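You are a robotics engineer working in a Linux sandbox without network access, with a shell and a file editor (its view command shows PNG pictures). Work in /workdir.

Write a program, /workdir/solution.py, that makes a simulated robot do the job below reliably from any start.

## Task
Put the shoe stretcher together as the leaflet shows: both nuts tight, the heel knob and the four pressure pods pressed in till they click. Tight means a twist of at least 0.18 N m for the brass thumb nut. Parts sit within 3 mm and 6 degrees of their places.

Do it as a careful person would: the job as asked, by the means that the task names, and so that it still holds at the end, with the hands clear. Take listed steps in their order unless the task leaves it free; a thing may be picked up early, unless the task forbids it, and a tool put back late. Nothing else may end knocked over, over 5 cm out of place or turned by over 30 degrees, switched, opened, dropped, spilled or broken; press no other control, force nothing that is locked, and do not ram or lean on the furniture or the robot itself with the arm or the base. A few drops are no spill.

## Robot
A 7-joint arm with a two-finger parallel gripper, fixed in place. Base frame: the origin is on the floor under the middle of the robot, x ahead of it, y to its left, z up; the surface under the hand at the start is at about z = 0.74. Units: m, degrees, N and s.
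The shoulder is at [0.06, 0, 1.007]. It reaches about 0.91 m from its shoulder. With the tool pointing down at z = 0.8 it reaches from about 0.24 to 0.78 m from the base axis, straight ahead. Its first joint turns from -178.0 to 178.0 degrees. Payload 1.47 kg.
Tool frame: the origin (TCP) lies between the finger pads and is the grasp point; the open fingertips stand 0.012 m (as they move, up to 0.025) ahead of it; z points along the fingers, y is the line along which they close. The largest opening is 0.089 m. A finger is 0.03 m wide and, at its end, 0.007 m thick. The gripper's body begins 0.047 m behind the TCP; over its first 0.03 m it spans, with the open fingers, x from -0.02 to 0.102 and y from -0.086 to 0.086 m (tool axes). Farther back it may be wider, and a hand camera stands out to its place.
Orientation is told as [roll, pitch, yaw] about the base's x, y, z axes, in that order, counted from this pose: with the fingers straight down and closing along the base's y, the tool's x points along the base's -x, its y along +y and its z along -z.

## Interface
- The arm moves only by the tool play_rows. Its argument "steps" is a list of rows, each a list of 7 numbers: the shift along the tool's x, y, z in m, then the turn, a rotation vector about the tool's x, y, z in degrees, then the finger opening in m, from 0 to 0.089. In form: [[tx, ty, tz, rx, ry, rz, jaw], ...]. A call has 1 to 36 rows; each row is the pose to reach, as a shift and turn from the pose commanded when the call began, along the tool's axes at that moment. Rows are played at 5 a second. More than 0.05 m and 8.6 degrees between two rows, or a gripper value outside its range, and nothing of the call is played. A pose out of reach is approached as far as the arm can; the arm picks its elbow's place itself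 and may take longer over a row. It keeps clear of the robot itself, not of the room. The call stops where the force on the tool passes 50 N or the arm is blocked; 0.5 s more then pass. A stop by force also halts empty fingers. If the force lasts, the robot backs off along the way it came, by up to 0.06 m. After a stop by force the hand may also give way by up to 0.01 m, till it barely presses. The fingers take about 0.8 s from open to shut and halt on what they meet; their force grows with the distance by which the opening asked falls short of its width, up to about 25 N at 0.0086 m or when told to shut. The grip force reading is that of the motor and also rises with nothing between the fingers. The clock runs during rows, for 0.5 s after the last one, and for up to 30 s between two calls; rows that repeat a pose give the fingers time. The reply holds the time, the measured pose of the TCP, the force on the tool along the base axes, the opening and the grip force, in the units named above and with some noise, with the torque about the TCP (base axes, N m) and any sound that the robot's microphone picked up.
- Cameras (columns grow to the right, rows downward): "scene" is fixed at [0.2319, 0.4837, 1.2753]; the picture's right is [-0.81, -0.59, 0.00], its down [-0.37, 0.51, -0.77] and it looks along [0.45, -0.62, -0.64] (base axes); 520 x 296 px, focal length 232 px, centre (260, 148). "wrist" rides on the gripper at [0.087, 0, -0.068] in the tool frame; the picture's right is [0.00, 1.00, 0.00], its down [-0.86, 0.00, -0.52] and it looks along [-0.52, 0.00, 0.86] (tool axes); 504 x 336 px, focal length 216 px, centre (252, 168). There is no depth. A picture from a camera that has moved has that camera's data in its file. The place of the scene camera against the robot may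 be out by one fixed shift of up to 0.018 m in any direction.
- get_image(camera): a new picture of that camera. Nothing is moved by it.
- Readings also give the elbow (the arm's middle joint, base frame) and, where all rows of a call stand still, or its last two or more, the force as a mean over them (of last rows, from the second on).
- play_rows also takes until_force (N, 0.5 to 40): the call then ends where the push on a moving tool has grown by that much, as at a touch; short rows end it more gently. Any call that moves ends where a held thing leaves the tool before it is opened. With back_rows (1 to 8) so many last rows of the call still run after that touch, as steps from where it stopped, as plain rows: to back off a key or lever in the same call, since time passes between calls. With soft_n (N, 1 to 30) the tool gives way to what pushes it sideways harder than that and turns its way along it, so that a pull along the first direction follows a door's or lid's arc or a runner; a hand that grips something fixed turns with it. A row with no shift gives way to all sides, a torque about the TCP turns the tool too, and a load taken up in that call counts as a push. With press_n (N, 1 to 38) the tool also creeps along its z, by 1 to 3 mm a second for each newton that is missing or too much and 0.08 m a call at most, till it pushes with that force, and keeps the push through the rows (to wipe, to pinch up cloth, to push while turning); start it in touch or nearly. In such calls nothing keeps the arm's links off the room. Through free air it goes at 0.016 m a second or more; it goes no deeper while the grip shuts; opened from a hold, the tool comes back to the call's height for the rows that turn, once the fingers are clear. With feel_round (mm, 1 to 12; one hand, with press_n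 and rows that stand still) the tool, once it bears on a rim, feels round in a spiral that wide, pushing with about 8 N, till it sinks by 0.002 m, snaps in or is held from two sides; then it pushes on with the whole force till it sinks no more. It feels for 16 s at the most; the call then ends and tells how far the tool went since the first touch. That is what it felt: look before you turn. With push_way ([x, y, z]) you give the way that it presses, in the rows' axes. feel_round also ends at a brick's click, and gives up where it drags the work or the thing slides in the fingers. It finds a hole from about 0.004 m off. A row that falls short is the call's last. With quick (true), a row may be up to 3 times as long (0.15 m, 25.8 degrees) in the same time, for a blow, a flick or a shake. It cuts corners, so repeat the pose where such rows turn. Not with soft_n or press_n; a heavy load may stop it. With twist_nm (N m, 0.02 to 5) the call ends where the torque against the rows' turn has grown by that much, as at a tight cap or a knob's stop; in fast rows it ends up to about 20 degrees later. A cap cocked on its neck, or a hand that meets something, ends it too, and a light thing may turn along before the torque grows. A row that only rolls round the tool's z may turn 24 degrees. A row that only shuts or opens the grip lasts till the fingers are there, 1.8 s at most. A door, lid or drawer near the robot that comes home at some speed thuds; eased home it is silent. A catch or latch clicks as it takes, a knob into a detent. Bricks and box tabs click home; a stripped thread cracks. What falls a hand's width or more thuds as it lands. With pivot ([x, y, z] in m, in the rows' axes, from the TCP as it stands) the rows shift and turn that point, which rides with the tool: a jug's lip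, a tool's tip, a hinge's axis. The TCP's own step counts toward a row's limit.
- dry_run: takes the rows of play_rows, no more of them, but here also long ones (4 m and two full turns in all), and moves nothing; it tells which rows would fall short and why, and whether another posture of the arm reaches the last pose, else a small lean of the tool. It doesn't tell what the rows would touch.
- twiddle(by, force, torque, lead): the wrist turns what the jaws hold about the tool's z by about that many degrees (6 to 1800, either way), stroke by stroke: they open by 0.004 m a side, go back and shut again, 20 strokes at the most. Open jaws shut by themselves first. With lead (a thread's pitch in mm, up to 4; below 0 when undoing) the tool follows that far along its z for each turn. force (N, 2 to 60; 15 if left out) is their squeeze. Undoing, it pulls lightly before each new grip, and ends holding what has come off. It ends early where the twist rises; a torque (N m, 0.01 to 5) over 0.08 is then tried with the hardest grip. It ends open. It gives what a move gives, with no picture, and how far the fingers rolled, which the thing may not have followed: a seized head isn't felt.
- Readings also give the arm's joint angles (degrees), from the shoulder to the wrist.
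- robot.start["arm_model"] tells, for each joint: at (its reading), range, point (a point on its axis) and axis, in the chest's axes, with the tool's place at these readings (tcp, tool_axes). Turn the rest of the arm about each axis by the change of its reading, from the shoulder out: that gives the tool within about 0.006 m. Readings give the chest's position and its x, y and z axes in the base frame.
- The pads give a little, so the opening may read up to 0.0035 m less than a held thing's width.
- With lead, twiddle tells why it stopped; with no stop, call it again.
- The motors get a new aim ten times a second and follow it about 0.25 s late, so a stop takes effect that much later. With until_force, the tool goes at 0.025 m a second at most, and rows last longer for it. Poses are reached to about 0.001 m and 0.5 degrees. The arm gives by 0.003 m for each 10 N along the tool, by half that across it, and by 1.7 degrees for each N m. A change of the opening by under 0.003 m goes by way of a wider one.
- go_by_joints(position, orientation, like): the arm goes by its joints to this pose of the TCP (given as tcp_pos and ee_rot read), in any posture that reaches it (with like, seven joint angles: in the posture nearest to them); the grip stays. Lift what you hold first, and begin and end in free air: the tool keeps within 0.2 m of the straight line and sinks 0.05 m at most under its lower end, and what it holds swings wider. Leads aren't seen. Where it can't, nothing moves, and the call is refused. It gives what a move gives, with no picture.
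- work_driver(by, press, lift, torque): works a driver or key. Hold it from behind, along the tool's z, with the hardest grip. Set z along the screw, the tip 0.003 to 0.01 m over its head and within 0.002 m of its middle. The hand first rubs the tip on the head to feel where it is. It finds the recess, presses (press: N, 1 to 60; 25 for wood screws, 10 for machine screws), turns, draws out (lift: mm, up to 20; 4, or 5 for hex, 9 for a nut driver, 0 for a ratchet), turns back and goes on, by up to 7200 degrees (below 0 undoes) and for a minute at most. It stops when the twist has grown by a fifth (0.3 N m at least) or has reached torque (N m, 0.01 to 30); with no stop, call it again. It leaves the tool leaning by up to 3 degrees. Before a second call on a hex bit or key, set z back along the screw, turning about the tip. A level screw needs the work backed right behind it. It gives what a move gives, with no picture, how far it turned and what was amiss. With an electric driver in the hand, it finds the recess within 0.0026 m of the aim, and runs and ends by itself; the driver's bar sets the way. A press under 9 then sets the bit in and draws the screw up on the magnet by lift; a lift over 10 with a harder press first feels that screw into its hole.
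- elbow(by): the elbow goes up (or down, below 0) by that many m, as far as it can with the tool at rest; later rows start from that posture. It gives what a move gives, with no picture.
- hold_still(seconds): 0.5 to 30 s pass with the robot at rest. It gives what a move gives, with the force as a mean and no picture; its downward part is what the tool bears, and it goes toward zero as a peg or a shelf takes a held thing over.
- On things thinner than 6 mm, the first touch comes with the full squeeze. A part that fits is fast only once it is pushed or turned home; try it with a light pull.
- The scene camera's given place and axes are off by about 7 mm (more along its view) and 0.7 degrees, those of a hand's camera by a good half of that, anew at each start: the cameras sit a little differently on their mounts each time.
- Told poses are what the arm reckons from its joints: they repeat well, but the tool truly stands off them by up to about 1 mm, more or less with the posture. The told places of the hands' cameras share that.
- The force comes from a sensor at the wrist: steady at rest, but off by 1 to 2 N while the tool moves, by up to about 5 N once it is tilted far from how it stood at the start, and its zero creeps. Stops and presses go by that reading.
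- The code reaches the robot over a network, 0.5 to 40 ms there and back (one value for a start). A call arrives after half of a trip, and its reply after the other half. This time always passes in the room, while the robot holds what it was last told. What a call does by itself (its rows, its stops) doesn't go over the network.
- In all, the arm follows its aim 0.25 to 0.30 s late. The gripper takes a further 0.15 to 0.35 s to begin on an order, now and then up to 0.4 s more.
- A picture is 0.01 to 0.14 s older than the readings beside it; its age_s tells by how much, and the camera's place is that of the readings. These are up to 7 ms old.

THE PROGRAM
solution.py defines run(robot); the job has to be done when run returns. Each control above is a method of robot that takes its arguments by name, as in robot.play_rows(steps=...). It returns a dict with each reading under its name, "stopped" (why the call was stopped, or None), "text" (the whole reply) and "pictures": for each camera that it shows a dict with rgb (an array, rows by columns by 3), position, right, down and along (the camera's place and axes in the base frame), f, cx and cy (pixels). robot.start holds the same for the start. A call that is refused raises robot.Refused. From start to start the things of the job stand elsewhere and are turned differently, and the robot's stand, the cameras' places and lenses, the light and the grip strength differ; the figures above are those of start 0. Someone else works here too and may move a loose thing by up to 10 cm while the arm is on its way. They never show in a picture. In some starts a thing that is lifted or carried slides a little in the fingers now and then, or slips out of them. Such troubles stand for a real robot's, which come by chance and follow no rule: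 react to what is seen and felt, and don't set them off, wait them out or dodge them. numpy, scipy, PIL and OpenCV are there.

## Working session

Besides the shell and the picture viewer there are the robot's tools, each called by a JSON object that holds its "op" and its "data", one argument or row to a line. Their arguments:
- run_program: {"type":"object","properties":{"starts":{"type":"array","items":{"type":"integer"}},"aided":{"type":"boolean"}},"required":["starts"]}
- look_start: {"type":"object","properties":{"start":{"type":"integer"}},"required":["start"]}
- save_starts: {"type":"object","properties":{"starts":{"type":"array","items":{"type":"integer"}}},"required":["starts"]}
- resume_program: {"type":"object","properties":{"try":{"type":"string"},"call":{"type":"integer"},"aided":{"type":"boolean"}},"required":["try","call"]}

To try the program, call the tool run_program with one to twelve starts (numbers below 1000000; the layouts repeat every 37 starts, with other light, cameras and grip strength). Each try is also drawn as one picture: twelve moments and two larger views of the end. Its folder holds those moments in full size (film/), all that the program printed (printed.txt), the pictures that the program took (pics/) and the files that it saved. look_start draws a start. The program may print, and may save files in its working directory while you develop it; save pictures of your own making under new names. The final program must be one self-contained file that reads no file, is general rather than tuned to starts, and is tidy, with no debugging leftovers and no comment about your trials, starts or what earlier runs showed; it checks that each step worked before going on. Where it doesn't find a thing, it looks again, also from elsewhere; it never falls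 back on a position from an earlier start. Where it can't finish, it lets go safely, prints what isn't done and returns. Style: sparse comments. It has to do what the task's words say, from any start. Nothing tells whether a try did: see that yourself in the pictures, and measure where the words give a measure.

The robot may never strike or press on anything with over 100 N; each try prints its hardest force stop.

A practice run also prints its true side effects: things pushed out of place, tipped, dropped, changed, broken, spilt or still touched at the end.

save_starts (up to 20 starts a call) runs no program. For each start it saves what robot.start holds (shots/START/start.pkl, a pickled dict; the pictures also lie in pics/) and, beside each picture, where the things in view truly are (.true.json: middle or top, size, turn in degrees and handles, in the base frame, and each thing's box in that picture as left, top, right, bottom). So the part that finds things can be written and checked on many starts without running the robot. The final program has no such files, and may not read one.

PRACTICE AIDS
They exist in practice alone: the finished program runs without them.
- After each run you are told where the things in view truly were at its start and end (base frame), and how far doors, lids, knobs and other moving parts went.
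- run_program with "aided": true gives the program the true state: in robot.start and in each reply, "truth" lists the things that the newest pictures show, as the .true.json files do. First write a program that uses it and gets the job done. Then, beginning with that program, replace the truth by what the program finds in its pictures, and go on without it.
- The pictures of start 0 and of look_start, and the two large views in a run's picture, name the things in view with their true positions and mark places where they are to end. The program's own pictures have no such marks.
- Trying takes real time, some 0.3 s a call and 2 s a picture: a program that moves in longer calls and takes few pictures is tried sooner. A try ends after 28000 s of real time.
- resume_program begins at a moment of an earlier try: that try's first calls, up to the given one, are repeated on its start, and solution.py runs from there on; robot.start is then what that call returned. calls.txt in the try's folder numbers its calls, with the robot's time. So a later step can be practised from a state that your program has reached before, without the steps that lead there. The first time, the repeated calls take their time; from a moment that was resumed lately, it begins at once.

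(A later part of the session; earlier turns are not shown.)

View /workdir/pics/m.png

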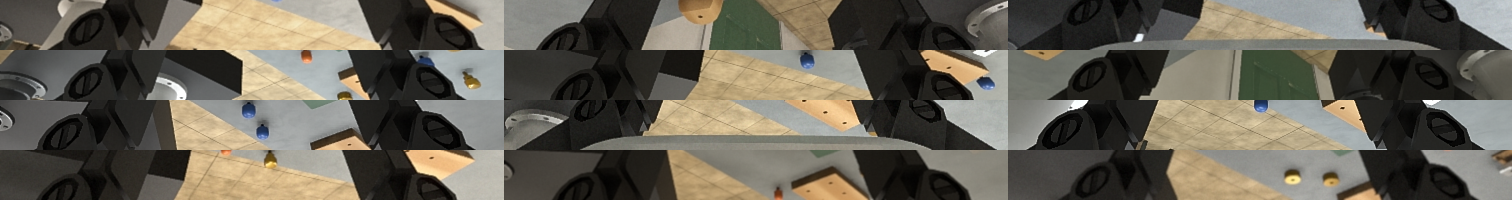

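```bash
cd /workdir; wc -l dev/src/*; cat dev/src/a_geo.py dev/src/b_shapes.py
```

```text
  107 dev/src/a_geo.py
  142 dev/src/b_shapes.py
  191 dev/src/c_view.py
  107 dev/src/d_find.py
  226 dev/src/e_world.py
  170 dev/src/f_arm.py
  134 dev/src/g_plan.py
  162 dev/src/h_pilot.py
  239 dev/src/i_job.py
 1478 total
"""Assembles the shoe stretcher. Lengths are in mm, angles in degrees, z counts from the table."""
from collections import namedtuple
from contextlib import suppress
from functools import cache
from itertools import product

import cv2
import numpy as np
from numpy.linalg import inv, norm
from scipy.ndimage import maximum_filter1d
from scipy.spatial import ConvexHull
from scipy.spatial.transform import Rotation

TABLE = np.array([0.0, 0.0, 740.0])
SHOULDER = np.array([60.0, 0.0, 0.0])
UP = np.array([0.0, 0.0, 1.0])
OPEN = 89.0
LIFT = 45


class Unfinished(Exception):
    """A step cannot be done."""


class Setback(Exception):
    """An attempt has failed; another may work."""


# ---------------------------------------------------------------- geometry

def pose(turn=(0, 0, 0), at=(0, 0, 0)):
    T = np.eye(4)
    T[:3, :3] = cv2.Rodrigues(np.radians(np.asarray(turn, float)))[0]
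    T[:3, 3] = at
    return T


def shift(x, y, z):
    return pose(at=(x, y, z))


def rx(angle):
    return pose((angle, 0, 0))


def ry(angle):
    return pose((0, angle, 0))


def rz(angle):
    return pose((0, 0, angle))


def turn_of(T):
    return Rotation.from_matrix(T[:3, :3]).as_rotvec(degrees=True)


def apply(T, points):
    return np.asarray(points) @ T[:3, :3].T + T[:3, 3]


def wrap(angle):
    return (angle + 180) % 360 - 180


def bearing(v):
    return np.degrees(np.arctan2(v[1], v[0]))


def between(a, b):
    return np.degrees(np.arccos(np.clip(np.dot(a, b) / norm(a) / norm(b), -1, 1)))


def swing(a, b):
    """The shortest turn that takes direction a to direction b."""
    axis = np.cross(a, b)
    axis = axis / norm(axis) if norm(axis) > 1e-9 else np.array([0.0, 1.0, 0.0])
    return pose(axis * between(a, b))


def about(point, T):
    return shift(*point) @ T @ shift(*-np.asarray(point))


def apart(A, B):
    """The distance between two poses, a degree counting as a mm."""
    step = inv(A) @ B
    return max(norm(step[:3, 3]), norm(turn_of(step)))


def box(xs, ys, zs):
    return np.array(list(product(xs, ys, zs)), float)


def ring(x, y, z, radius, count=20):
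    a = np.linspace(0, 2 * np.pi, count, endpoint=False)
    return np.c_[x + radius * np.cos(a), y + radius * np.sin(a), np.full(count, float(z))]


def lathe(*profile, x=0, y=0):
    return np.vstack([ring(x, y, z, radius) for radius, z in profile])


def disc(radius):
    return cv2.getStructuringElement(cv2.MORPH_ELLIPSE, (2 * radius + 1, 2 * radius + 1))


# ---------------------------------------------------------------- the things and the hand

class Shape:
    """Convex pieces, plus flat marks (holes, slots, labels) given as (corners, normal, shade)."""

    def __init__(self, name, colour, pieces, steel=(), marks=(), grips=(), rests=((0, 0, 0),),
                 axis=None, twins=((0, 0, 0),)):
        self.name, self.colour, self.marks, self.grips = name, colour, list(marks), list(grips)
        self.coloured = len(pieces)
        hulls = [ConvexHull(p) for p in [*pieces, *steel]]
        self.pieces = [h.points[h.vertices] for h in hulls]
        self.planes = [np.unique(h.equations.round(5), axis=0) for h in hulls]
        self.points = np.vstack(self.pieces)
        self.middle = (self.points.min(0) + self.points.max(0)) / 2
        self.radius = norm(self.points - self.middle, axis=1).max()
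        self.sight = max(170, 2.15 * self.radius)
        self.axis = None if axis is None else np.array(axis, float)
        self.twins = [about(self.middle, pose(t)) for t in twins]
        self.rests = [self.laid(pose(t)) for t in rests]

    def laid(self, T):
        """T moved so that the thing touches z = 0 with its middle over the origin."""
        x, y, _ = apply(T, self.middle)
        return shift(-x, -y, -apply(T, self.points)[:, 2].min()) @ T


def hole(x, y, z, radius, facing=1, shade=-1):
    return ring(x, y, z, radius), UP * facing, shade


def mirror(points):
    return np.asarray(points) * [1, -1, 1]


def slab(length, width, height, edge):
    a = np.radians([0, 30, 60, 90])
    corner = np.array([(np.cos(u) * np.cos(v), np.sin(u) * np.cos(v), np.sin(v)) for u in a for v in a])
    corner = (corner - 1) * edge + np.array([length, width, height]) / 2
    return np.vstack([corner * s for s in box(*[(-1, 1)] * 3)]) + UP * height / 2


def on_side(points):
    """The turns in which a turned part with this profile can lie."""
    flat = points[np.abs(points[:, 1]) < 1e-6][:, [0, 2]]
    hull = ConvexHull(flat)
    return [(0, np.degrees(np.arctan2(x, -z)), 0) for (x, z, _), ends in zip(hull.equations, hull.simplices)
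            if x > 0.1 and norm(np.subtract(*flat[ends])) > 5.5]


def plug(name, colour, pieces, width, waist):
    pieces = [*pieces, lathe((1.7, 0), (2.8, 1.5), (2.8, PEG))]
    return Shape(name, colour, pieces, axis=UP, rests=[UPRIGHT, OVER, *on_side(np.vstack(pieces))],
                 grips=[(box([0], [0], waist), Y, width)])


def heel_block():
    def side(levels, inner):
        return np.array([point for z, r in levels for point in [(0.81 * r, inner, z), (0.81 * r, r, z), *(
            (-r * np.cos(a), r * np.sin(a), z) for a in np.linspace(np.arcsin(inner / r), np.pi / 2, 8))]])

    levels = [(0, 24.8), (6, 27.1), (25, 26.3), (37.3, 24.5), (45, 19.7)]
    leg, roof = side(levels, 4.9), side(levels[2:], 0)
    return Shape('heel block', 'wood', [leg, mirror(leg), np.vstack([roof, mirror(roof)])],
                 marks=[hole(0, 0, 45, 2.9), hole(0, 15, 0, 3.2, -1), hole(0, -15, 0, 3.2, -1),
                        (box([21.7], (-4.9, 4.9), (4, 25.5)), X, -1), (box((-24, 20), (-4.9, 4.9), [0]), -UP, -1)],
                 rests=[UPRIGHT, OVER, (0, 92, 0), (92, 0, 0), (-92, 0, 0), (0, -92, 0)],
                 grips=[(box((2, 10), [0], (10, 20)), Y, 54), (box((-10, 10), (-10, 10), [22.5]), UP, 45),
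                        (box([-2.3], (-6, 6), (10, 26)), X, 48)])


def toe_block(name, side):
    plan = np.array([(0, 0), (0, 35.6), (50, 41), (75, 39.9), (97, 36), (115, 29.3), (130, 20.4), (140, 11.2),
                     (145, 4), (145, 0)])
    levels = [(0, .978, .943), (11, 1, 1), (22.3, .964, .968), (32, .88, .89), (36, .827, .77)]
    body = np.vstack([np.c_[plan * (a, b) - (14, 17), np.full(len(plan), z)] for z, a, b in levels])
    return Shape(name, 'wood', [body * (1, side, 1)],
                 marks=[hole(0, 0, 36, 3.2), hole(44, 0, 36, 2.9), hole(82, -6 * side, 36, 2.9),
                        hole(0, 0, 0, 3.2, -1), hole(64, -6 * side, 0, 3.2, -1)],
                 rests=[UPRIGHT, OVER, (90 * side, 0, 0), (-96 * side, 0, 0), (0, -90, 0)],
                 grips=[(box((36, 56), [3 * side], (12, 26)), Y, 40),
                        (box((25, 70), (-11 * side, 7 * side), [18]), UP, 36)])


X, Y = np.eye(3)[:2]
UPRIGHT, OVER = (0, 0, 0), (0, 180, 0)
PEG = 8
PINS = [(x, y * side, top) for x, y, top in [(24, 26, 71.5), (88, 20, 22.7), (-100, 15, 27.6)] for side in (1, -1)]
BED = Shape('stretcher bed', 'green',
            [slab(330.3, 115, 14.8, 4.5), *(box((-154.5, -145.5), (5 * s, 11.8 * s), (14, 40.6)) for s in (1, -1))],
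            steel=[box((65.3, 84.3), (-1.8, 1.8), (15, 20.5)),
                   *(lathe((2.9, 15), (2.9, top), x=x, y=y) for x, y, top in PINS)],
            marks=[(box((-70.3, 0.1), (-51.2, -38.8), [15]), UP, 1), *(hole(*pin, 2.9, shade=1) for pin in PINS[2:])])
WEDGE = Shape('wedge', 'brass',
              [box((-20, 13), (-8, 8), (0, 13.6)), *(box((-20, 13), (4.3 * s, 8 * s), (0, 27)) for s in (1, -1)),
               np.vstack([box((8.7, 13), (-8, 8), (0, 27)), box([20], (-3.8, 3.8), (0, 27))])],
              marks=[(box((-20, 8.7), (-4.3, 4.3), [27]), UP, -1), (box((-10, 10), (-2.2, 2.2), [0]), -UP, -1)],
              rests=[UPRIGHT, OVER, (90, 0, 0), (-90, 0, 0), (0, -90, 0), (0, 90, 0)],
              grips=[(box((-10, 10), [0], (7, 20)), Y, 16.5), (box([0], (-2, 2), (5, 20)), X, 40),
                     (box((-10, 10), (-4, 4), [13.5]), UP, 27)])
HEEL = heel_block()
LEFT_TOE, RIGHT_TOE = toe_block('left toe block', 1), toe_block('right toe block', -1)
LINK = Shape('link', 'steel', [], steel=[slab(77.8, 23.6, 7, 1)],
             marks=[hole(x, 0, z, 3.2, facing) for x in (-26, 26) for z, facing in [(7, 1), (0, -1)]],
             twins=[UPRIGHT, OVER, (180, 0, 0), (0, 0, 180)], grips=[(box((-12, 12), [0], (1, 6)), Y, 24)])
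NUT = Shape('thumb nut', 'brass', [lathe((12.7, 0), (13.1, 1.5), (13.1, 9.3), (12.7, 10.8))],
            marks=[hole(0, 0, 10.8, 2.9), hole(0, 0, 0, 2.9, -1)], axis=UP, rests=[UPRIGHT, (0, 90, 0)],
            twins=[UPRIGHT, OVER], grips=[(box([0], [0], (1, 10)), Y, 26)])
KNOB = plug('heel knob', 'brass', [lathe((9.6, 13.7), (9.6, 21), (7.6, 22.8)), lathe((6.8, PEG), (6.8, 14))], 20, (14, 21))
BLUE = plug('blue pod', 'blue', [lathe((10.3, 7.8), (10.3, 15.6), (8.2, 19), (4, 21))], 21, (8, 16))
ORANGE = plug('orange pod', 'orange', [lathe((7.8, 7.8), (7.8, 16), (6.4, 19.2), (3.4, 21))], 16, (8, 16))
SPINDLE = Shape('spindle', 'red', [apply(ry(90), lathe((8.5, -140.5), (12.6, -135), (12.6, -103), (8.8, -95.5)))],
                steel=[apply(ry(90), lathe((r, a), (r, b))) for r, a, b in [(3.7, -95.5, 140.5), (6.7, -85.5, -80)]],
                axis=X, grips=[(box([-18], [0], [0]), Y, 8)])
SPINDLE.rests = [shift(0, 0, 20), SPINDLE.laid(ry(2.1))]
RACK = Shape('pod rack', 'wood', [box((-69, 69), (-43, 43), (0, 14))])
SPINDLE_REST = Shape('spindle rest', 'wood', [box((-90, 90), (-18, 18), (0, 6)),
                                              *(box((80 * s, 90 * s), (-18, 18), (0, 24)) for s in (1, -1))])
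LINK_REST = Shape('link rest', 'wood', [box((-30, 30), (-22, 22), (0, 4)),
                                        *(box((19 * s, 25 * s), (-25, 25), (0, 11)) for s in (1, -1))])
LEAFLET = Shape('leaflet', 'paper', [np.vstack([box((0, 193), (-210, 210), [0]), box([193], (-210, 210), [265])])])
PARTS = [WEDGE, SPINDLE, HEEL, LEFT_TOE, RIGHT_TOE, LINK, NUT, KNOB, BLUE, ORANGE]
SHAPES = [*PARTS, BED, RACK, SPINDLE_REST, LINK_REST]


def tip(gap):
    """How far the fingertips stand ahead of the TCP."""
    return np.sqrt(55 ** 2 - (gap / 2 - 9) ** 2) - 30


def fingers(gap):
    sections = [[(0, 0), (7.5, 0), (0, -9), (7.5, -9)], [(0, -7), (12, -7), (0, -38), (14, -38)],
                [(0, -37), (19, -38), (36, -57), (42, -75), (0, -75)]]
    return [np.array([(x, side * (gap / 2 + y), tip(gap) + z) for y, z in section for x in (-16, 16)])
            for section in sections for side in (1, -1)]


def tool_pose(reading):
    T = shift(*np.array(reading['tcp_pos']) * 1000 - TABLE)
    T[:3, :3] = Rotation.from_euler('xyz', reading['ee_rot'], degrees=True).as_matrix()
    return T @ ry(180)
```

```bash
cd /workdir; cat dev/src/c_view.py dev/src/d_find.py
```

```text
# ---------------------------------------------------------------- seeing

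# lowest and highest hue, lowest and highest saturation, lowest brightness
COLOURS = {'green': (95, 165, .07, 2, 0), 'wood': (25, 36, .34, .66, 0), 'brass': (35.5, 64, .38, 2, 0),
           'blue': (200, 245, .28, 2, 0), 'orange': (12, 27, .5, 2, 0), 'red': (-12, 12, .35, 2, 0),
           'paper': (5, 55, .05, .2, .9), 'floor': (25, 42, .17, .4, 0), 'table': (-200, 200, -1, .07, .45)}


def paint(image, points, value=1):
    hull = cv2.convexHull(np.round(np.clip(points, -4000, 4000) * 16).astype(np.int32))
    return cv2.fillConvexPoly(image, hull, value, shift=4)


def sample(image, points, outside=0):
    points = np.asarray(points, np.float32)
    flat = points.reshape(len(points), -1, 2)
    values = cv2.remap(image, flat, None, cv2.INTER_LINEAR, borderValue=(outside,) * 3)
    return values.reshape(points.shape[:-1] + image.shape[2:])


def ramp(x, low, high):
    return np.clip((x - low) / (high - low), 0, 1)


class View:
    """A picture of the wrist camera, balanced so that the table is grey and of brightness 1."""

    def __init__(self, picture, tool, gap, camera):
        self.tool, self.camera, self.f = tool, camera, picture['f']
        self.centre = np.array([picture['cx'], picture['cy']]) - 0.5
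        rgb = picture['rgb'].astype(np.float32)
        self.free = np.ones(rgb.shape[:2], np.float32)
        for piece in fingers(gap):
            paint(self.free, self.project(apply(tool, piece)), 0)
        self.free = cv2.erode(self.free, disc(2), borderValue=0)
        pixels = cv2.blur(rgb, (5, 5))[self.free > 0][::7]
        grey = pixels[(np.ptp(pixels, axis=1) < 0.2 * pixels.max(1)) & (pixels.max(1) > 50)]
        if len(grey) > 2000:
            level = grey.mean(1, keepdims=True)
            camera.grey = np.median(grey / level, axis=0) * np.median(level)
        self.rgb = rgb / np.float32(camera.grey)
        self.hsv = cv2.cvtColor(cv2.GaussianBlur(self.rgb, (0, 0), 0.7) + 0.02, cv2.COLOR_RGB2HSV)
        self.maps = {}

    @property
    def eye(self):
        return self.tool @ self.camera.mount

    def project(self, points, eye=None):
        eye = self.eye if eye is None else eye
        q = (np.asarray(points) - eye[:3, 3]) @ eye[:3, :3]
        return q[..., :2] / np.maximum(q[..., 2:], 5) * self.f + self.centre

    def ground(self, pixels, z):
        eye, q = self.eye, (np.asarray(pixels) - self.centre) / self.f
        ray = q @ eye[:3, :2].T + eye[:3, 2]
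        return eye[:3, 3] + ray * (z - eye[2, 3]) / np.minimum(ray[..., 2:], -1e-3)

    def sees(self, point):
        return sample(self.free, self.project([point]))[0] > 0.5

    def cover(self, things):
        image = np.zeros_like(self.free)
        for thing in things:
            for piece in thing.shape.pieces:
                paint(image, self.project(apply(thing.T, piece)))
        return cv2.dilate(image, disc(2))

    def colour(self, name):
        if name not in self.maps:
            hue, sat, value = cv2.split(self.hsv)
            low, high, pale, deep, dark = COLOURS[name]
            off = np.abs(wrap(hue - (low + high) / 2)) - (high - low) / 2
            self.maps[name] = ramp(off, 1.5, -1.5) * ramp(np.minimum(sat - pale, deep - sat), -.02, .02) * (value > dark)
        return self.maps[name]


def rim(points, view, spacing):
    """Points spaced along the pictured outline of a convex set, their normals, and its sides."""
    pixels = view.project(points)
    order = cv2.convexHull(pixels.astype(np.float32), returnPoints=False)[:, 0]
    after = np.roll(order, -1)
    sides = pixels[after] - pixels[order]
    lengths = norm(sides, axis=1) + 1e-9
    normals = sides[:, ::-1] * [1, -1] / lengths[:, None]
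    ends = np.cumsum(lengths)
    count = int(np.clip(ends[-1] / spacing, 6, 200))
    at = (np.arange(count) + 0.5) * ends[-1] / count
    k = np.searchsorted(ends, at)
    share = ((ends[k] - at) / lengths[k])[:, None]
    return points[order[k]] * share + points[after[k]] * (1 - share), normals[k], (normals, (normals * pixels[order]).sum(1))


def hidden(points, eye, shape, T):
    """Which of the points the thing hides from the eye."""
    points, eye = apply(inv(T), points), apply(inv(T), eye)
    result = np.zeros(len(points), bool)
    for planes in shape.planes:
        start = points @ planes[:, :3].T + planes[:, 3] - 1.0
        rate = (eye - points) @ planes[:, :3].T + 1e-9
        enter = np.where(rate < 0, -start / rate, 0).max(1)
        result |= np.maximum(enter, 0.025) < np.where(rate > 0, -start / rate, 1).min(1)
    return result


def outline(shape, T, view, others=()):
    """Visible edge points of a thing: places, normals in the picture, shades and whether coloured."""
    eye = view.eye[:3, 3]
    rims = [rim(apply(T, piece), view, 3) for piece in shape.pieces]
    points, normals = np.vstack([r[0] for r in rims]), np.vstack([r[1] for r in rims])
    owner = np.repeat(np.arange(len(rims)), [len(r[0]) for r in rims])
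    coloured = owner < shape.coloured
    beside = view.project(points) + normals * 0.7
    keep = np.ones(len(points), bool)
    for k, (_, _, (sides, offsets)) in enumerate(rims):
        keep &= ((beside @ sides.T - offsets).max(1) > 0) | (~coloured & (k < shape.coloured) & (shape is BED))
    rows = [np.c_[points, normals, np.zeros(len(points)), coloured][keep]]
    for corners, normal, shade in shape.marks:
        corners = apply(T, corners)
        if between(T[:3, :3] @ normal, eye - corners[0]) < 68:
            points, normals, _ = rim(corners, view, 2)
            rows.append(np.c_[points, normals, np.tile([shade, 0], (len(points), 1))])
    rows = np.vstack(rows)
    rows = rows[sample(view.free, view.project(rows[:, :3])) > 0.99]
    for other, place in others:
        rows = rows[~hidden(rows[:, :3], eye, other, place)]
    return rows[:, :3], rows[:, 3:5], rows[:, 5], rows[:, 6] > 0


def edges(shape, T, view, span, others=()):
    """Seeks the true edge across each point of the outline, up to span pixels off."""
    points, normals, shades, coloured = outline(shape, T, view, others)
    if not len(points):
        return points, normals, normals, shades, shades
    steps = np.arange(-np.ceil(span) - 2, np.ceil(span) + 2.1, 0.5)
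    pixels = view.project(points)
    lines = pixels[:, None] + normals[:, None] * steps[:, None]
    along = normals[:, None, ::-1] * [0.7, -0.7]
    profile = (sample(view.rgb, lines + along) + sample(view.rgb, lines - along)) / 2
    change = (profile[:, 5:-1] + profile[:, 4:-2] - profile[:, 2:-4] - profile[:, 1:-5]) / 2
    light = change.mean(2)
    strength = np.hypot(light, 1.5 * norm(change - light[..., None], axis=2))
    strength = np.where(shades[:, None] == 0, strength, np.maximum(-shades[:, None] * light, 0))
    match = sample(view.colour(shape.colour), lines) if coloured.any() else np.zeros(lines.shape[:2])
    fall = np.clip(match[:, :-6] - match[:, 6:], -0.2, 1)
    merit = np.sqrt(np.minimum(strength, 0.6)) * np.where(coloured[:, None], 0.35 + 0.65 * fall, 1)
    peak = (strength[:, 1:-1] >= strength[:, :-2]) & (strength[:, 1:-1] > strength[:, 2:])
    merit = merit[:, 1:-1] * peak * np.exp(-0.5 * (steps[4:-4] / span) ** 2)
    row, best = np.arange(len(points)), merit.argmax(1)
    before, top, after = (strength[row, best + k] for k in range(3))
    offset = steps[4 + best] + np.clip(0.25 * (after - before) / (2 * top - before - after + 1e-9), -0.25, 0.25)
    weight = ramp(top, 0.03, 0.12) * peak[row, best]
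    hit = weight * np.exp(-0.6 * offset ** 2) * np.where(coloured, 0.55 + 0.45 * fall[row, best + 1], 1)
    return points, normals, pixels + normals * offset[:, None], weight * (1 + np.abs(shades)), hit


FLAT = np.eye(6)[[0, 1, 5]]
LEVEL = np.eye(6)[[0, 1, 2, 5]]
FREE = np.eye(6)


def nudge(step):
    return pose(step[3:], step[:3])


def refine(shape, T, views, freedom=FLAT, spans=(6, 4, 3, 2, 2), others=(), axes=np.eye(4)):
    """Moves T, along the given freedoms, until the thing's outline lies on the pictured edges."""
    for span in spans:
        frame = axes.copy()
        frame[:3, 3] = apply(T, shape.middle)
        trials = [frame @ nudge(f * 0.01) @ inv(frame) for f in freedom]
        slopes, errors, weights = [], [], []
        for view in views:
            points, normals, found, weight, _ = edges(shape, T, view, span, others)
            pixels = view.project(np.array([points, *(apply(t, points) for t in trials)]))
            slopes.append(((pixels[1:] - pixels[0]) * normals).sum(2).T / 0.01)
            errors.append(((found - pixels[0]) * normals).sum(1))
            weights.append(weight)
        step = robust_step(np.vstack(slopes), np.concatenate(errors), np.concatenate(weights), span / 4)
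        T = frame @ nudge(step @ freedom) @ inv(frame) @ T
    return T


def robust_step(slopes, errors, weights, scale):
    step = np.zeros(slopes.shape[1])
    for widen in (3, 2, 1, 1):
        weighted = slopes.T * weights / (1 + ((errors - slopes @ step) / (scale * widen)) ** 2)
        step = np.linalg.solve(weighted @ slopes + 0.05 * np.eye(len(step)), weighted @ errors)
    return step


def calibrate(camera, T, views):
    """Finds how the camera sits on the hand, and the bed's pose, from views of the bed."""
    told = camera.mount.copy()
    for span in (12, 9, 6, 4, 3, 2, 2):
        trials = [T @ nudge(f * 0.01) @ inv(T) for f in FLAT]
        off = inv(told) @ camera.mount
        slopes, errors, weights = [np.eye(9)[3:]], [-np.r_[off[:3, 3], turn_of(off)]], [np.repeat([0.1, 5], 3)]
        for view in views:
            points, normals, found, weight, _ = edges(BED, T, view, span)
            pixels = view.project(points)
            moved = [view.project(apply(t, points)) for t in trials]
            moved += [view.project(points, view.eye @ nudge(f * 0.01)) for f in FREE]
            slopes.append(((np.array(moved) - pixels) * normals).sum(2).T / 0.01)
            errors.append(((found - pixels) * normals).sum(1))
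            weights.append(weight)
        step = robust_step(np.vstack(slopes), np.concatenate(errors), np.concatenate(weights), span / 4)
        T, camera.mount = T @ nudge(step[:3] @ FLAT), camera.mount @ nudge(step[3:])
    return T


class Thing:
    def __init__(self, shape, T, quality=0.0):
        self.shape, self.T, self.quality = shape, T, quality
        self.mounted = False

    @property
    def middle(self):
        return apply(self.T, self.shape.middle)


def judge(shape, T, views, others=()):
    """The thing at T, with the share of its outline that the pictures bear out."""
    hits = np.concatenate([edges(shape, T, view, 2, others)[4] for view in views])
    return Thing(shape, T, hits.sum() / (len(hits) + 2))


def fitted(guesses, views, freedom, others=(), axes=np.eye(4)):
    """The best of several guessed poses, after refining them."""
    rough = [judge(s, refine(s, T, views, freedom, (5, 3, 2), others, axes), views, others) for s, T in guesses]
    rough.sort(key=lambda thing: -thing.quality)
    fine = [judge(t.shape, refine(t.shape, t.T, views, freedom, (3, 2, 2), others, axes), views, others) for t in rough[:4]]
    return max(fine, key=lambda thing: thing.quality, default=Thing(None, None))


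def grid(centre, half, cell, z):
    steps = np.arange(-half, half + 1) * cell
    x, y = np.meshgrid(steps + centre[0], steps + centre[1])
    return np.dstack([x, y, np.full_like(x, z)])


def matches(shape, rests, views, evidence, spot, reach):
    """Slides the thing's silhouette over the pictures, at every heading; the best poses, with scores."""
    points = np.vstack(shape.pieces[:shape.coloured])
    anchor = (points.min(0) + points.max(0)) / 2
    radius = norm(points - anchor, axis=1).max()
    cell, step = np.clip(radius / 16, 1, 4), np.clip(550 // shape.radius, 3, 20)
    half = int(radius * 1.25 / cell) + 3
    results = []
    for rest in rests:
        x, y, z = apply(rest, anchor)
        plane = grid(spot, half + int(reach / cell), cell, z)
        maps = [sample(image, view.project(plane)) for view, image in zip(views, evidence)]
        turns = shape.axis is None or abs(rest[2, :3] @ shape.axis) < 0.99
        scored = []
        for yaw in np.arange(0, 360 if turns else 1, step):
            T, total = shift(*spot, 0) @ rz(yaw) @ shift(-x, -y, 0) @ rest, 0
            pieces = [apply(T, piece) for piece in shape.pieces[:shape.coloured]]
            for view, image in zip(views, maps):
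                mask = np.zeros((2 * half + 1,) * 2, np.float32)
                for piece in pieces:
                    paint(mask, (view.ground(view.project(piece), z)[:, :2] - spot) / cell + half)
                total += cv2.matchTemplate(image, 1.5 * mask - 0.5 * cv2.dilate(mask, disc(2)), cv2.TM_CCORR)
            _, score, _, at = cv2.minMaxLoc(total)
            scored.append((score * cell ** 2, shift(*(np.array(at) - len(total) // 2) * cell, 0) @ T))
        values = np.array([score for score, _ in scored])
        peaks = (values >= np.roll(values, 1)) & (values >= np.roll(values, -1)) | (shape is SPINDLE)
        results += [(score, shape, T) for (score, T), peak in zip(scored, peaks) if peak]
    return results


def tumbles(shape):
    """Evenly spread ways of lying, for a thing that leans on something."""
    rolls = [0] if shape.axis is not None else None
    return [shape.laid(ry(tilt) @ rz(roll)) for tilt in range(15, 180, 25)
            for roll in rolls or np.linspace(0, 360, int(3 + 10 * np.sin(np.radians(tilt))), endpoint=False)]


def hole_pairs(view, tops):
    """Poses of the link that two dark spots on a grey ground would suit."""
    value = view.hsv[..., 2]
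    size = int(np.clip(6 * view.f / view.eye[2, 3], 3, 12))
    around = cv2.morphologyEx(value, cv2.MORPH_CLOSE, disc(size))
    _, _, stats, spots = cv2.connectedComponentsWithStats(np.uint8((value < 0.68 * around) & (around > 0.4)))
    pale = cv2.blur(view.hsv[..., 1], (3 * size,) * 2)
    spots = spots[(stats[:, 2:4].max(1) <= 2.2 * np.minimum(stats[:, 2:4].min(1), size)) & (stats[:, 4] >= size ** 2 / 6)
                  & (sample(pale, spots) < 0.2) & (sample(view.free, spots) > 0.5)]
    poses = []
    for top in tops:
        places = view.ground(spots, top)
        spacing = norm(places[:, None] - places, axis=2)
        for a, b in np.argwhere(np.triu(np.abs(spacing - 52) < 4.5)):
            along = np.linspace(spots[a], spots[b], 11)[2:-2]
            if sample(view.hsv[..., 1], along).max() < 0.2 and (sample(value / around, along) > 0.8).all():
                poses.append(shift(*(places[a] + places[b]) / 2 - UP * 7) @ rz(bearing(places[a] - places[b])))
    return poses
```

```bash
cd /workdir; cat dev/src/e_world.py dev/src/f_arm.py
```

```text
# ---------------------------------------------------------------- what lies where

CELL, HALF = 2.0, 500
PLAN = grid(SHOULDER, HALF, CELL, 0).astype(np.float32)
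SURE = 0.5


def cell_of(points):
    cells = np.clip(np.round((np.asarray(points)[..., :2] - SHOULDER[:2]) / CELL).astype(int) + HALF, 0, 2 * HALF)
    return cells[..., 1], cells[..., 0]


def window(low, high):
    (top, left), (bottom, right) = cell_of(low), cell_of(high)
    return slice(top, bottom + 1), slice(left, right + 1)


def heights(things):
    """A map of how high the things stand."""
    result = np.zeros(PLAN.shape[:2], np.float32)
    for thing in things:
        for piece, planes in zip(thing.shape.pieces, thing.shape.planes):
            corners, planes = apply(thing.T, piece), planes @ inv(thing.T)
            area = window(corners.min(0) - CELL, corners.max(0) + CELL)
            slope = planes[:, 2] + 1e-7
            z = -(PLAN[area][..., :2] @ planes[:, :2].T + planes[:, 3] - 0.5 * norm(planes[:, :2], axis=1)) / slope
            top, bottom = z[..., slope > 0].min(2), z[..., slope < 0].max(2)
            result[area] = np.maximum(result[area], top * (top >= bottom))
    return result


class Mosaic:
    """Averages one image for each view over the points of a level plane."""

    def __init__(self, views, plane):
        self.pixels = [np.float32(view.project(plane, np.float32(view.eye))) for view in views]
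        self.seen = [sample(view.free, pixels) * (norm(plane - view.eye[:3, 3], axis=2) < 2.2 * view.eye[2, 3])
                     for view, pixels in zip(views, self.pixels)]

    def __call__(self, images):
        total = sum(sample(image, pixels) * seen for image, pixels, seen in zip(images, self.pixels, self.seen))
        return np.float32(total / np.maximum(sum(self.seen), 1))


class World:
    def __init__(self):
        self.things, self.puzzles = [], []
        self.table = np.ones(PLAN.shape[:2], bool)
        self.bare = np.zeros(PLAN.shape[:2], bool)

    def all(self, *shapes):
        return [thing for thing in self.things if thing.shape in shapes]

    def loose(self, shape):
        return [thing for thing in self.all(shape) if not thing.mounted]

    def relief(self, without=()):
        return heights([thing for thing in self.things if thing not in without])

    @staticmethod
    def move(things, change):
        for thing in things:
            thing.T = change @ thing.T

    def leads(self, shape, last):
        """Places where such a part may be, the likeliest first."""
        groups = [[t.middle for t in self.loose(shape)], [spot for colour, spot in self.puzzles if colour == shape.colour],
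                  [t.middle for t in self.all(*PARTS) if t.shape.colour == shape.colour and not t.mounted],
                  [t.middle for t in self.all(LINK_REST) if shape is LINK]]
        return [spot for group in groups for spot in sorted(group, key=lambda spot: norm(spot - last))
                if norm(spot - SHOULDER) < 900]

    def free_spots(self, thing):
        """Places on the table with room for the thing, the handiest first."""
        free = cv2.morphologyEx(np.uint8(self.bare), cv2.MORPH_CLOSE, disc(12)) & (self.relief([thing]) == 0)
        for _, spot in self.puzzles:
            free[window(spot - 12, spot + 12)] = 0
        room = cv2.distanceTransform(free, cv2.DIST_L2, 5)[::15, ::15] * CELL - thing.shape.radius
        places = PLAN[::15, ::15]
        cost = (norm(places - thing.middle, axis=2) + np.abs(norm(places - SHOULDER, axis=2) - 480)
                - 4 * np.minimum(room, 70))
        return places[room > 25][np.argsort(cost[room > 25])][:25]

    def find_table(self, views):
        """Cuts the floor off the plan by straight lines, and finds the leaflet."""
        mosaic, coarse = Mosaic(views, PLAN), PLAN[::3, ::3]
        grey, floor, paper = (mosaic(view.colour(name) for view in views) for name in ('table', 'floor', 'paper'))
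        votes, points = (floor - grey)[::3, ::3].ravel(), coarse.reshape(-1, 3)
        for _ in range(3):
            points, votes, cuts = points[votes != 0], votes[votes != 0], []
            for angle in range(360):
                gains = np.cumsum(np.bincount(((points @ rz(angle)[:3, 0] + 1600) / 4).astype(int), votes, 1))
                cuts.append((gains.max(), angle, gains.argmax() * 4 - 1596))
            gain, angle, edge = max(cuts)
            if gain < 300:
                break
            votes = votes * (points @ rz(angle)[:3, 0] > edge)
            self.table &= PLAN @ rz(angle)[:3, 0] > edge
        self.bare = self.table & (grey > 0.5)

        image, guesses = (paper * self.table - grey)[::3, ::3], []
        for yaw in range(0, 360, 3):
            mask = np.zeros((91, 91), np.float32)
            paint(mask, apply(rz(yaw), box((-40, 30), (-250, 250), [0]))[:, :2] / (3 * CELL) + 45, -0.6)
            paint(mask, apply(rz(yaw), box((0, 40), (-215, 215), [0]))[:, :2] / (3 * CELL) + 45, 1)
            facing = (coarse - SHOULDER) @ rz(yaw)[:3, 0] > np.maximum(350, 0.6 * norm(coarse - SHOULDER, axis=2))
            _, score, _, (x, y) = cv2.minMaxLoc(cv2.filter2D(image, -1, mask, borderType=cv2.BORDER_CONSTANT) * facing)
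            guesses.append((score, shift(*coarse[y, x]) @ rz(yaw)))
        for score, T in sorted(guesses, key=lambda guess: -guess[0]):
            if score > 400 and all(norm(board.T[:3, 3] - T[:3, 3]) > 400 for board in self.all(LEAFLET)):
                board = judge(LEAFLET, refine(LEAFLET, T, views, spans=(10, 8, 6, 4, 3)), views)
                self.things += [board] * int(board.quality > 0.45)
        for board in self.all(LEAFLET):
            behind = apply(board.T, [(0, 212, 0), (0, -212, 0), (600, 500, 0), (600, -500, 0)])
            self.table &= paint(np.zeros(self.table.shape, np.uint8), (behind - SHOULDER)[:, :2] / CELL + HALF) == 0

    def scan(self, views, centre=SHOULDER, radius=1000, afresh=None,
             colours=('red', 'steel', 'wood', 'brass', 'blue', 'orange')):
        """Brings the things within radius of centre up to date; one of colour afresh at the centre is sought anew."""
        def near(point):
            return norm((point - centre)[:2]) < radius

        def in_focus(colour, point):
            return colour == afresh and norm((point - centre)[:2]) < (150 if colour == 'red' else 45)

        for thing in [t for t in self.things if near(t.middle) and not t.mounted and t.shape in PARTS]:
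            showing = [view for view in views if view.sees(thing.middle)]
            if showing:
                again = fitted([(thing.shape, thing.T)], showing, FLAT, self.before(thing.middle, thing))
                if again.quality < 0.4 or in_focus(thing.shape.colour, thing.middle):
                    self.things.remove(thing)
                elif len(showing) > 1:
                    thing.T = again.T
        self.puzzles = [(colour, spot) for colour, spot in self.puzzles if not near(spot)]
        area = window(centre - radius - 80, centre + radius + 80)
        mosaic = Mosaic(views, PLAN[area] + np.float32(UP * 14))
        for colour in colours:
            if colour != 'steel':
                self.seek(colour, views, mosaic, area, near, in_focus)
            elif not any(near(link.middle) or link.mounted for link in self.all(LINK)):
                self.seek_link(views, near)

    def before(self, spot, but=None):
        """The parts that may hide a thing at this spot."""
        return [(t.shape, t.T) for t in self.all(*PARTS)
                if t is not but and norm((t.middle - spot)[:2]) < t.shape.radius + 35]

    def seek_link(self, views, near):
        ground, found = self.relief(), []
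        for T in [T for view in views for T in hole_pairs(view, (7, 20, 58))]:
            spot = T[:3, 3]
            if near(spot) and self.table[cell_of(spot)] and ground[cell_of(spot)] < spot[2] + 20 \
                    and spot[2] < ground[window(spot - 30, spot + 30)].max() + 15:
                found.append(self.settle([(LINK, T)], [view for view in views if view.sees(spot)], spot))
        best = max(found, key=lambda thing: thing.quality, default=None)
        if best and best.quality > SURE:
            self.things.append(best)

    def settle(self, guesses, views, spot, tumbled=()):
        """Fits the guesses as lying level, and as leaning if the pictures clearly say so."""
        if not views:
            return Thing(None, None)
        others = self.before(spot)
        best = fitted(guesses, views, LEVEL if len(views) > 1 else FLAT, others)
        if len(views) > 1 and best.shape in PARTS and views[0].eye[2, 3] < 300:
            leaning = fitted([(best.shape, best.T), *tumbled], views, FREE, others)
            if leaning.quality > best.quality + 0.06:
                return leaning
        if best.shape and apply(best.T, best.shape.points)[:, 2].min() < 2.5:
            T = shift(0, 0, -apply(best.T, best.shape.points)[:, 2].min()) @ best.T
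            best = judge(best.shape, refine(best.shape, T, views, FLAT, (3, 2), others), views, others)
        return best

    def seek(self, colour, views, mosaic, area, near, in_focus):
        """Explains the patches of one colour, the largest first."""
        done = ~self.table[area]
        shapes = [shape for shape in SHAPES if shape.colour == colour]
        for _ in range(14):
            known = self.all(*shapes, LEAFLET, *[LINK, SPINDLE] * (colour == 'wood'))
            open_to = [view.free * (1 - view.cover(known)) for view in views]
            share = mosaic(view.colour(colour) * free for view, free in zip(views, open_to))
            patches = cv2.morphologyEx(np.uint8((share > 0.3) & ~done), cv2.MORPH_OPEN, disc(2))
            _, labels, stats, centres = cv2.connectedComponentsWithStats(cv2.dilate(patches, disc(2)))
            spots = PLAN[area][0, 0] + np.c_[centres * CELL, np.full(len(centres), 14)]
            order = [k for k in np.argsort(-stats[:, 4]) if k and near(spots[k])]
            if not order:
                return
            spot, size = spots[order[0]], stats[order[0], 2:4].max() * CELL
            showing = sorted((k for k, view in enumerate(views) if view.sees(spot)),
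                             key=lambda k: norm(views[k].eye[:3, 3] - spot))[:3]
            seen = [views[k] for k in showing]
            evidence = [(2 * views[k].colour(colour) - 1) * open_to[k] for k in showing]
            thing = self.identify(shapes, seen, evidence, spot, size, in_focus(colour, spot))
            if thing.quality > SURE and all(norm(thing.middle - other.middle) > 9 for other in self.all(*shapes)):
                self.things.append(thing)
            else:
                done |= labels == order[0]
                self.puzzles.append((colour, spot))

    def identify(self, shapes, views, evidence, spot, size, thorough):
        under = np.median(self.relief()[window(spot - 12, spot + 12)])

        def guesses(rests_of, count):
            found = []
            for shape in shapes:
                rests = [shift(0, 0, z) @ rest for z in {0, under * (under > 5 and shape in PARTS)}
                         for rest in (rests_of(shape) if shape in PARTS else shape.rests)]
                if views and (shape.radius < size + 25 or shape is SPINDLE):
                    found += matches(shape, rests, views, evidence, spot[:2], size / 2 + 10 + under / 2)
            found = sorted((match for match in found if any(view.sees(apply(match[2], match[1].middle)) for view in views)),
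                           key=lambda match: -match[0])
            kinds = [match[1] for match in found]
            return [(shape, T) for k, (score, shape, T) in enumerate(found)
                    if score > 0.5 * found[0][0] and (k < count or shape not in kinds[:k])]

        if not thorough:
            thing = self.settle(guesses(lambda shape: shape.rests[:1], 12), views, spot)
            if thing.quality > 0.62:
                return thing
        level = guesses(lambda shape: shape.rests, 18)
        thing = self.settle(level, views, spot)
        if thorough and thing.quality < 0.75 and SPINDLE not in shapes:
            thing = self.settle(level, views, spot, guesses(tumbles, 24))
        return thing


# ---------------------------------------------------------------- the arm

DOWN = rx(180)
PALM = [box((-20, 102), (-55, 55), (-77, -47)), box((0, 108), (-50, 50), (-110, -77)),
        lathe((40, -77), (40, -150), (48, -160), (48, -290))]


def skin(piece, spacing):
    """Points spread over the faces of a convex piece."""
    points = []
    for a, b, c in piece[ConvexHull(piece).simplices]:
        n = int(2 * max(norm(b - a), norm(c - a)) / spacing) + 1
        u, v = np.array(np.tril_indices(n + 1))[..., None] / n
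        points.append(a + (1 - u) * (b - a) + v * (c - a))
    points = np.vstack([piece, *points])
    return points[np.unique(np.round(points / spacing), axis=0, return_index=True)[1]]


@cache
def hand_skin(gap):
    pieces = fingers(gap)
    return np.vstack([skin(p, 3) for p in pieces[:4]] + [skin(p, 7) for p in pieces[4:] + PALM[:2]] + [skin(PALM[2], 15)])


@cache
def part_skin(shape):
    return np.vstack([skin(piece, 4) for piece in shape.pieces])


def clearance(T, points, relief):
    points = apply(T, points)
    return (points[:, 2] - relief[cell_of(points)]).min()


def blend(A, B, share):
    T = A @ pose(turn_of(inv(A) @ B) * share)
    T[:3, 3] += (B[:3, 3] - A[:3, 3]) * share
    return T


class Kinematics:
    """The arm with its elbow up, kept well inside its joints' ranges."""
    LOW, HIGH = np.array([(-165, 165), (-100, 105), (-1, 1), (8, 178), (-140, 140), (14, 150), (-160, 160)]).T

    def __init__(self, start):
        model = start['arm_model']
        chest = shift(*np.array(start['chest position']) * 1000 - TABLE)
        chest[:3, :3] = np.transpose(start['chest axes'])
        self.zero, self.points = np.array(model['at']), apply(chest, np.array(model['point']) * 1000)
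        self.axes = np.array(model['axis']) @ chest[:3, :3].T
        self.tool = tool_pose(start)
        self.shoulder = self.points[1]
        x, y, z = apply(inv(self.tool), self.points[5])
        self.wrist_back, self.wrist_aside = -z, np.hypot(x, y)

    def forward(self, joints):
        T, points, axes = np.eye(4), [], []
        for point, axis, angle in zip(self.points, self.axes, joints - self.zero):
            points.append(apply(T, point))
            axes.append(T[:3, :3] @ axis)
            turn = pose(axis * angle)
            turn[:3, 3] = point - turn[:3, :3] @ point
            T = T @ turn
        return T @ self.tool, np.array(points), np.array(axes)

    def in_reach(self, poses):
        """A quick test of many poses, by the distance from shoulder to wrist."""
        z = poses[..., :3, 2]
        arm = poses[..., :3, 3] - self.wrist_back * z - self.shoulder
        along = (arm * z).sum(-1)
        return np.hypot(along, norm(arm - along[..., None] * z, axis=-1) - self.wrist_aside) < 640

    def drawn_in(self, T):
        """T moved toward the shoulder until it is in reach."""
        out = (T[:3, 3] - SHOULDER) * [1, 1, 0]
        moved = (shift(*-out / norm(out) * distance) @ T for distance in range(0, 300, 5))
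        return next((P for P in moved if self.in_reach(P)), T)

    def solve(self, T):
        """The joint angles for a tool pose, or None."""
        if not self.in_reach(T):
            return None
        side = bearing(T[:3, 3] - self.wrist_back * T[:3, 2] - self.shoulder)
        heading = bearing((swing(T[:3, 2], -UP) @ T)[:3, 0])
        joints = np.array([side, 15, 0, 85, 0, 70, wrap(side - heading)])
        for _ in range(30):
            now, points, axes = self.forward(joints)
            error = np.r_[T[:3, 3] - now[:3, 3], turn_of(T @ inv(now)) * 4]
            if norm(error) < 0.3:
                joints = wrap(joints)
                return joints if (joints > self.LOW).all() and (joints < self.HIGH).all() and points[5, 2] > 85 else None
            slopes = np.c_[np.radians(np.cross(axes, now[:3, 3] - points)), axes * 4]
            slopes[2] = 0
            step = np.linalg.solve(slopes @ slopes.T + 0.01 * np.eye(7), slopes @ error)
            joints = joints + step * min(1, 25 / np.abs(step).max())
        return None


class Arm:
    """The robot's controls, in this program's units. It also stands for the wrist camera."""

    def __init__(self, robot):
        self.robot, self.jaw, self.heard = robot, OPEN, ''
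        self.kinematics = Kinematics(robot.start)
        self.note(robot.start)
        picture = robot.start['pictures']['wrist']
        eye = shift(*np.array(picture['position']) * 1000 - TABLE)
        eye[:3, :3] = Rotation.from_matrix(np.transpose([picture[k] for k in ('right', 'down', 'along')])).as_matrix()
        self.mount, self.grey = inv(self.T) @ eye, 120

    def note(self, reply):
        self.T, self.gap, self.stopped = tool_pose(reply), reply['finger_gap'] * 1000, reply['stopped'] or ''
        self.joints, self.force = np.array(reply['joint angles']), np.array(reply.get('mean force', reply['force']))
        self.heard += str(reply.get('heard', ''))

    def look(self):
        return View(self.robot.get_image(camera='wrist')['pictures']['wrist'], self.T, self.gap, self)

    def play(self, poses, **options):
        steps = [inv(self.T) @ T for T in poses]
        rows = [np.r_[step[:3, 3] / 1000, turn_of(step), self.jaw / 1000].round(6).tolist() for step in steps]
        self.note(self.robot.play_rows(steps=rows, **options))

    def follow(self, path, stride, **options):
        """Goes through the poses, by stride mm a row at most. False if something stopped the arm."""
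        path = [self.T, *path]
        times = np.cumsum([0] + [max(norm(B[:3, 3] - A[:3, 3]) / stride, norm(turn_of(inv(A) @ B)) / 7.5, 1e-6)
                                 for A, B in zip(path, path[1:])])
        marks = np.interp(np.linspace(0, times[-1], int(times[-1]) + 2)[1:], times, range(len(path)))
        rows = [blend(path[int(m)], path[min(int(m) + 1, len(path) - 1)], m % 1) for m in marks] + path[-1:]
        for k in range(0, len(rows), 36):
            step = inv(self.T) @ rows[k]
            if norm(step[:3, 3]) > 49 or norm(turn_of(step)) > 8.5:
                return False
            self.play(rows[k:k + 36], **options)
            if self.stopped:
                return False
        return True

    def settle(self, T):
        for _ in range(3):
            if apart(self.T, T) > 0.25 and not self.stopped:
                self.follow([T], 10)

    def grip(self, jaw):
        self.jaw = min(jaw, OPEN)
        self.play([self.T] * 3)

    def await_fingers(self):
        if abs(self.gap - self.jaw) > 1.5:
            self.grip(self.jaw)

    def twiddle(self):
        self.note(self.robot.twiddle(by=1800, lead=1.0, torque=0.25))

    def press(self, force, rows=5, **options):
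        way = self.T[:3, :3].T @ -UP
        self.play([self.T] * rows, press_n=force, push_way=way.round(4).tolist(), **options)

    def swing_to(self, T):
        joints = self.kinematics.solve(T)
        angles = Rotation.from_matrix((T @ ry(180))[:3, :3]).as_euler('xyz', degrees=True)
        self.note(self.robot.go_by_joints(position=((T[:3, 3] + TABLE) / 1000).tolist(), orientation=angles.tolist(),
                                          like=(self.joints if joints is None else joints).tolist()))

    def raise_elbow(self, lean):
        if abs(self.joints[2]) > lean:
            self.note(self.robot.elbow(by=0.2))
```

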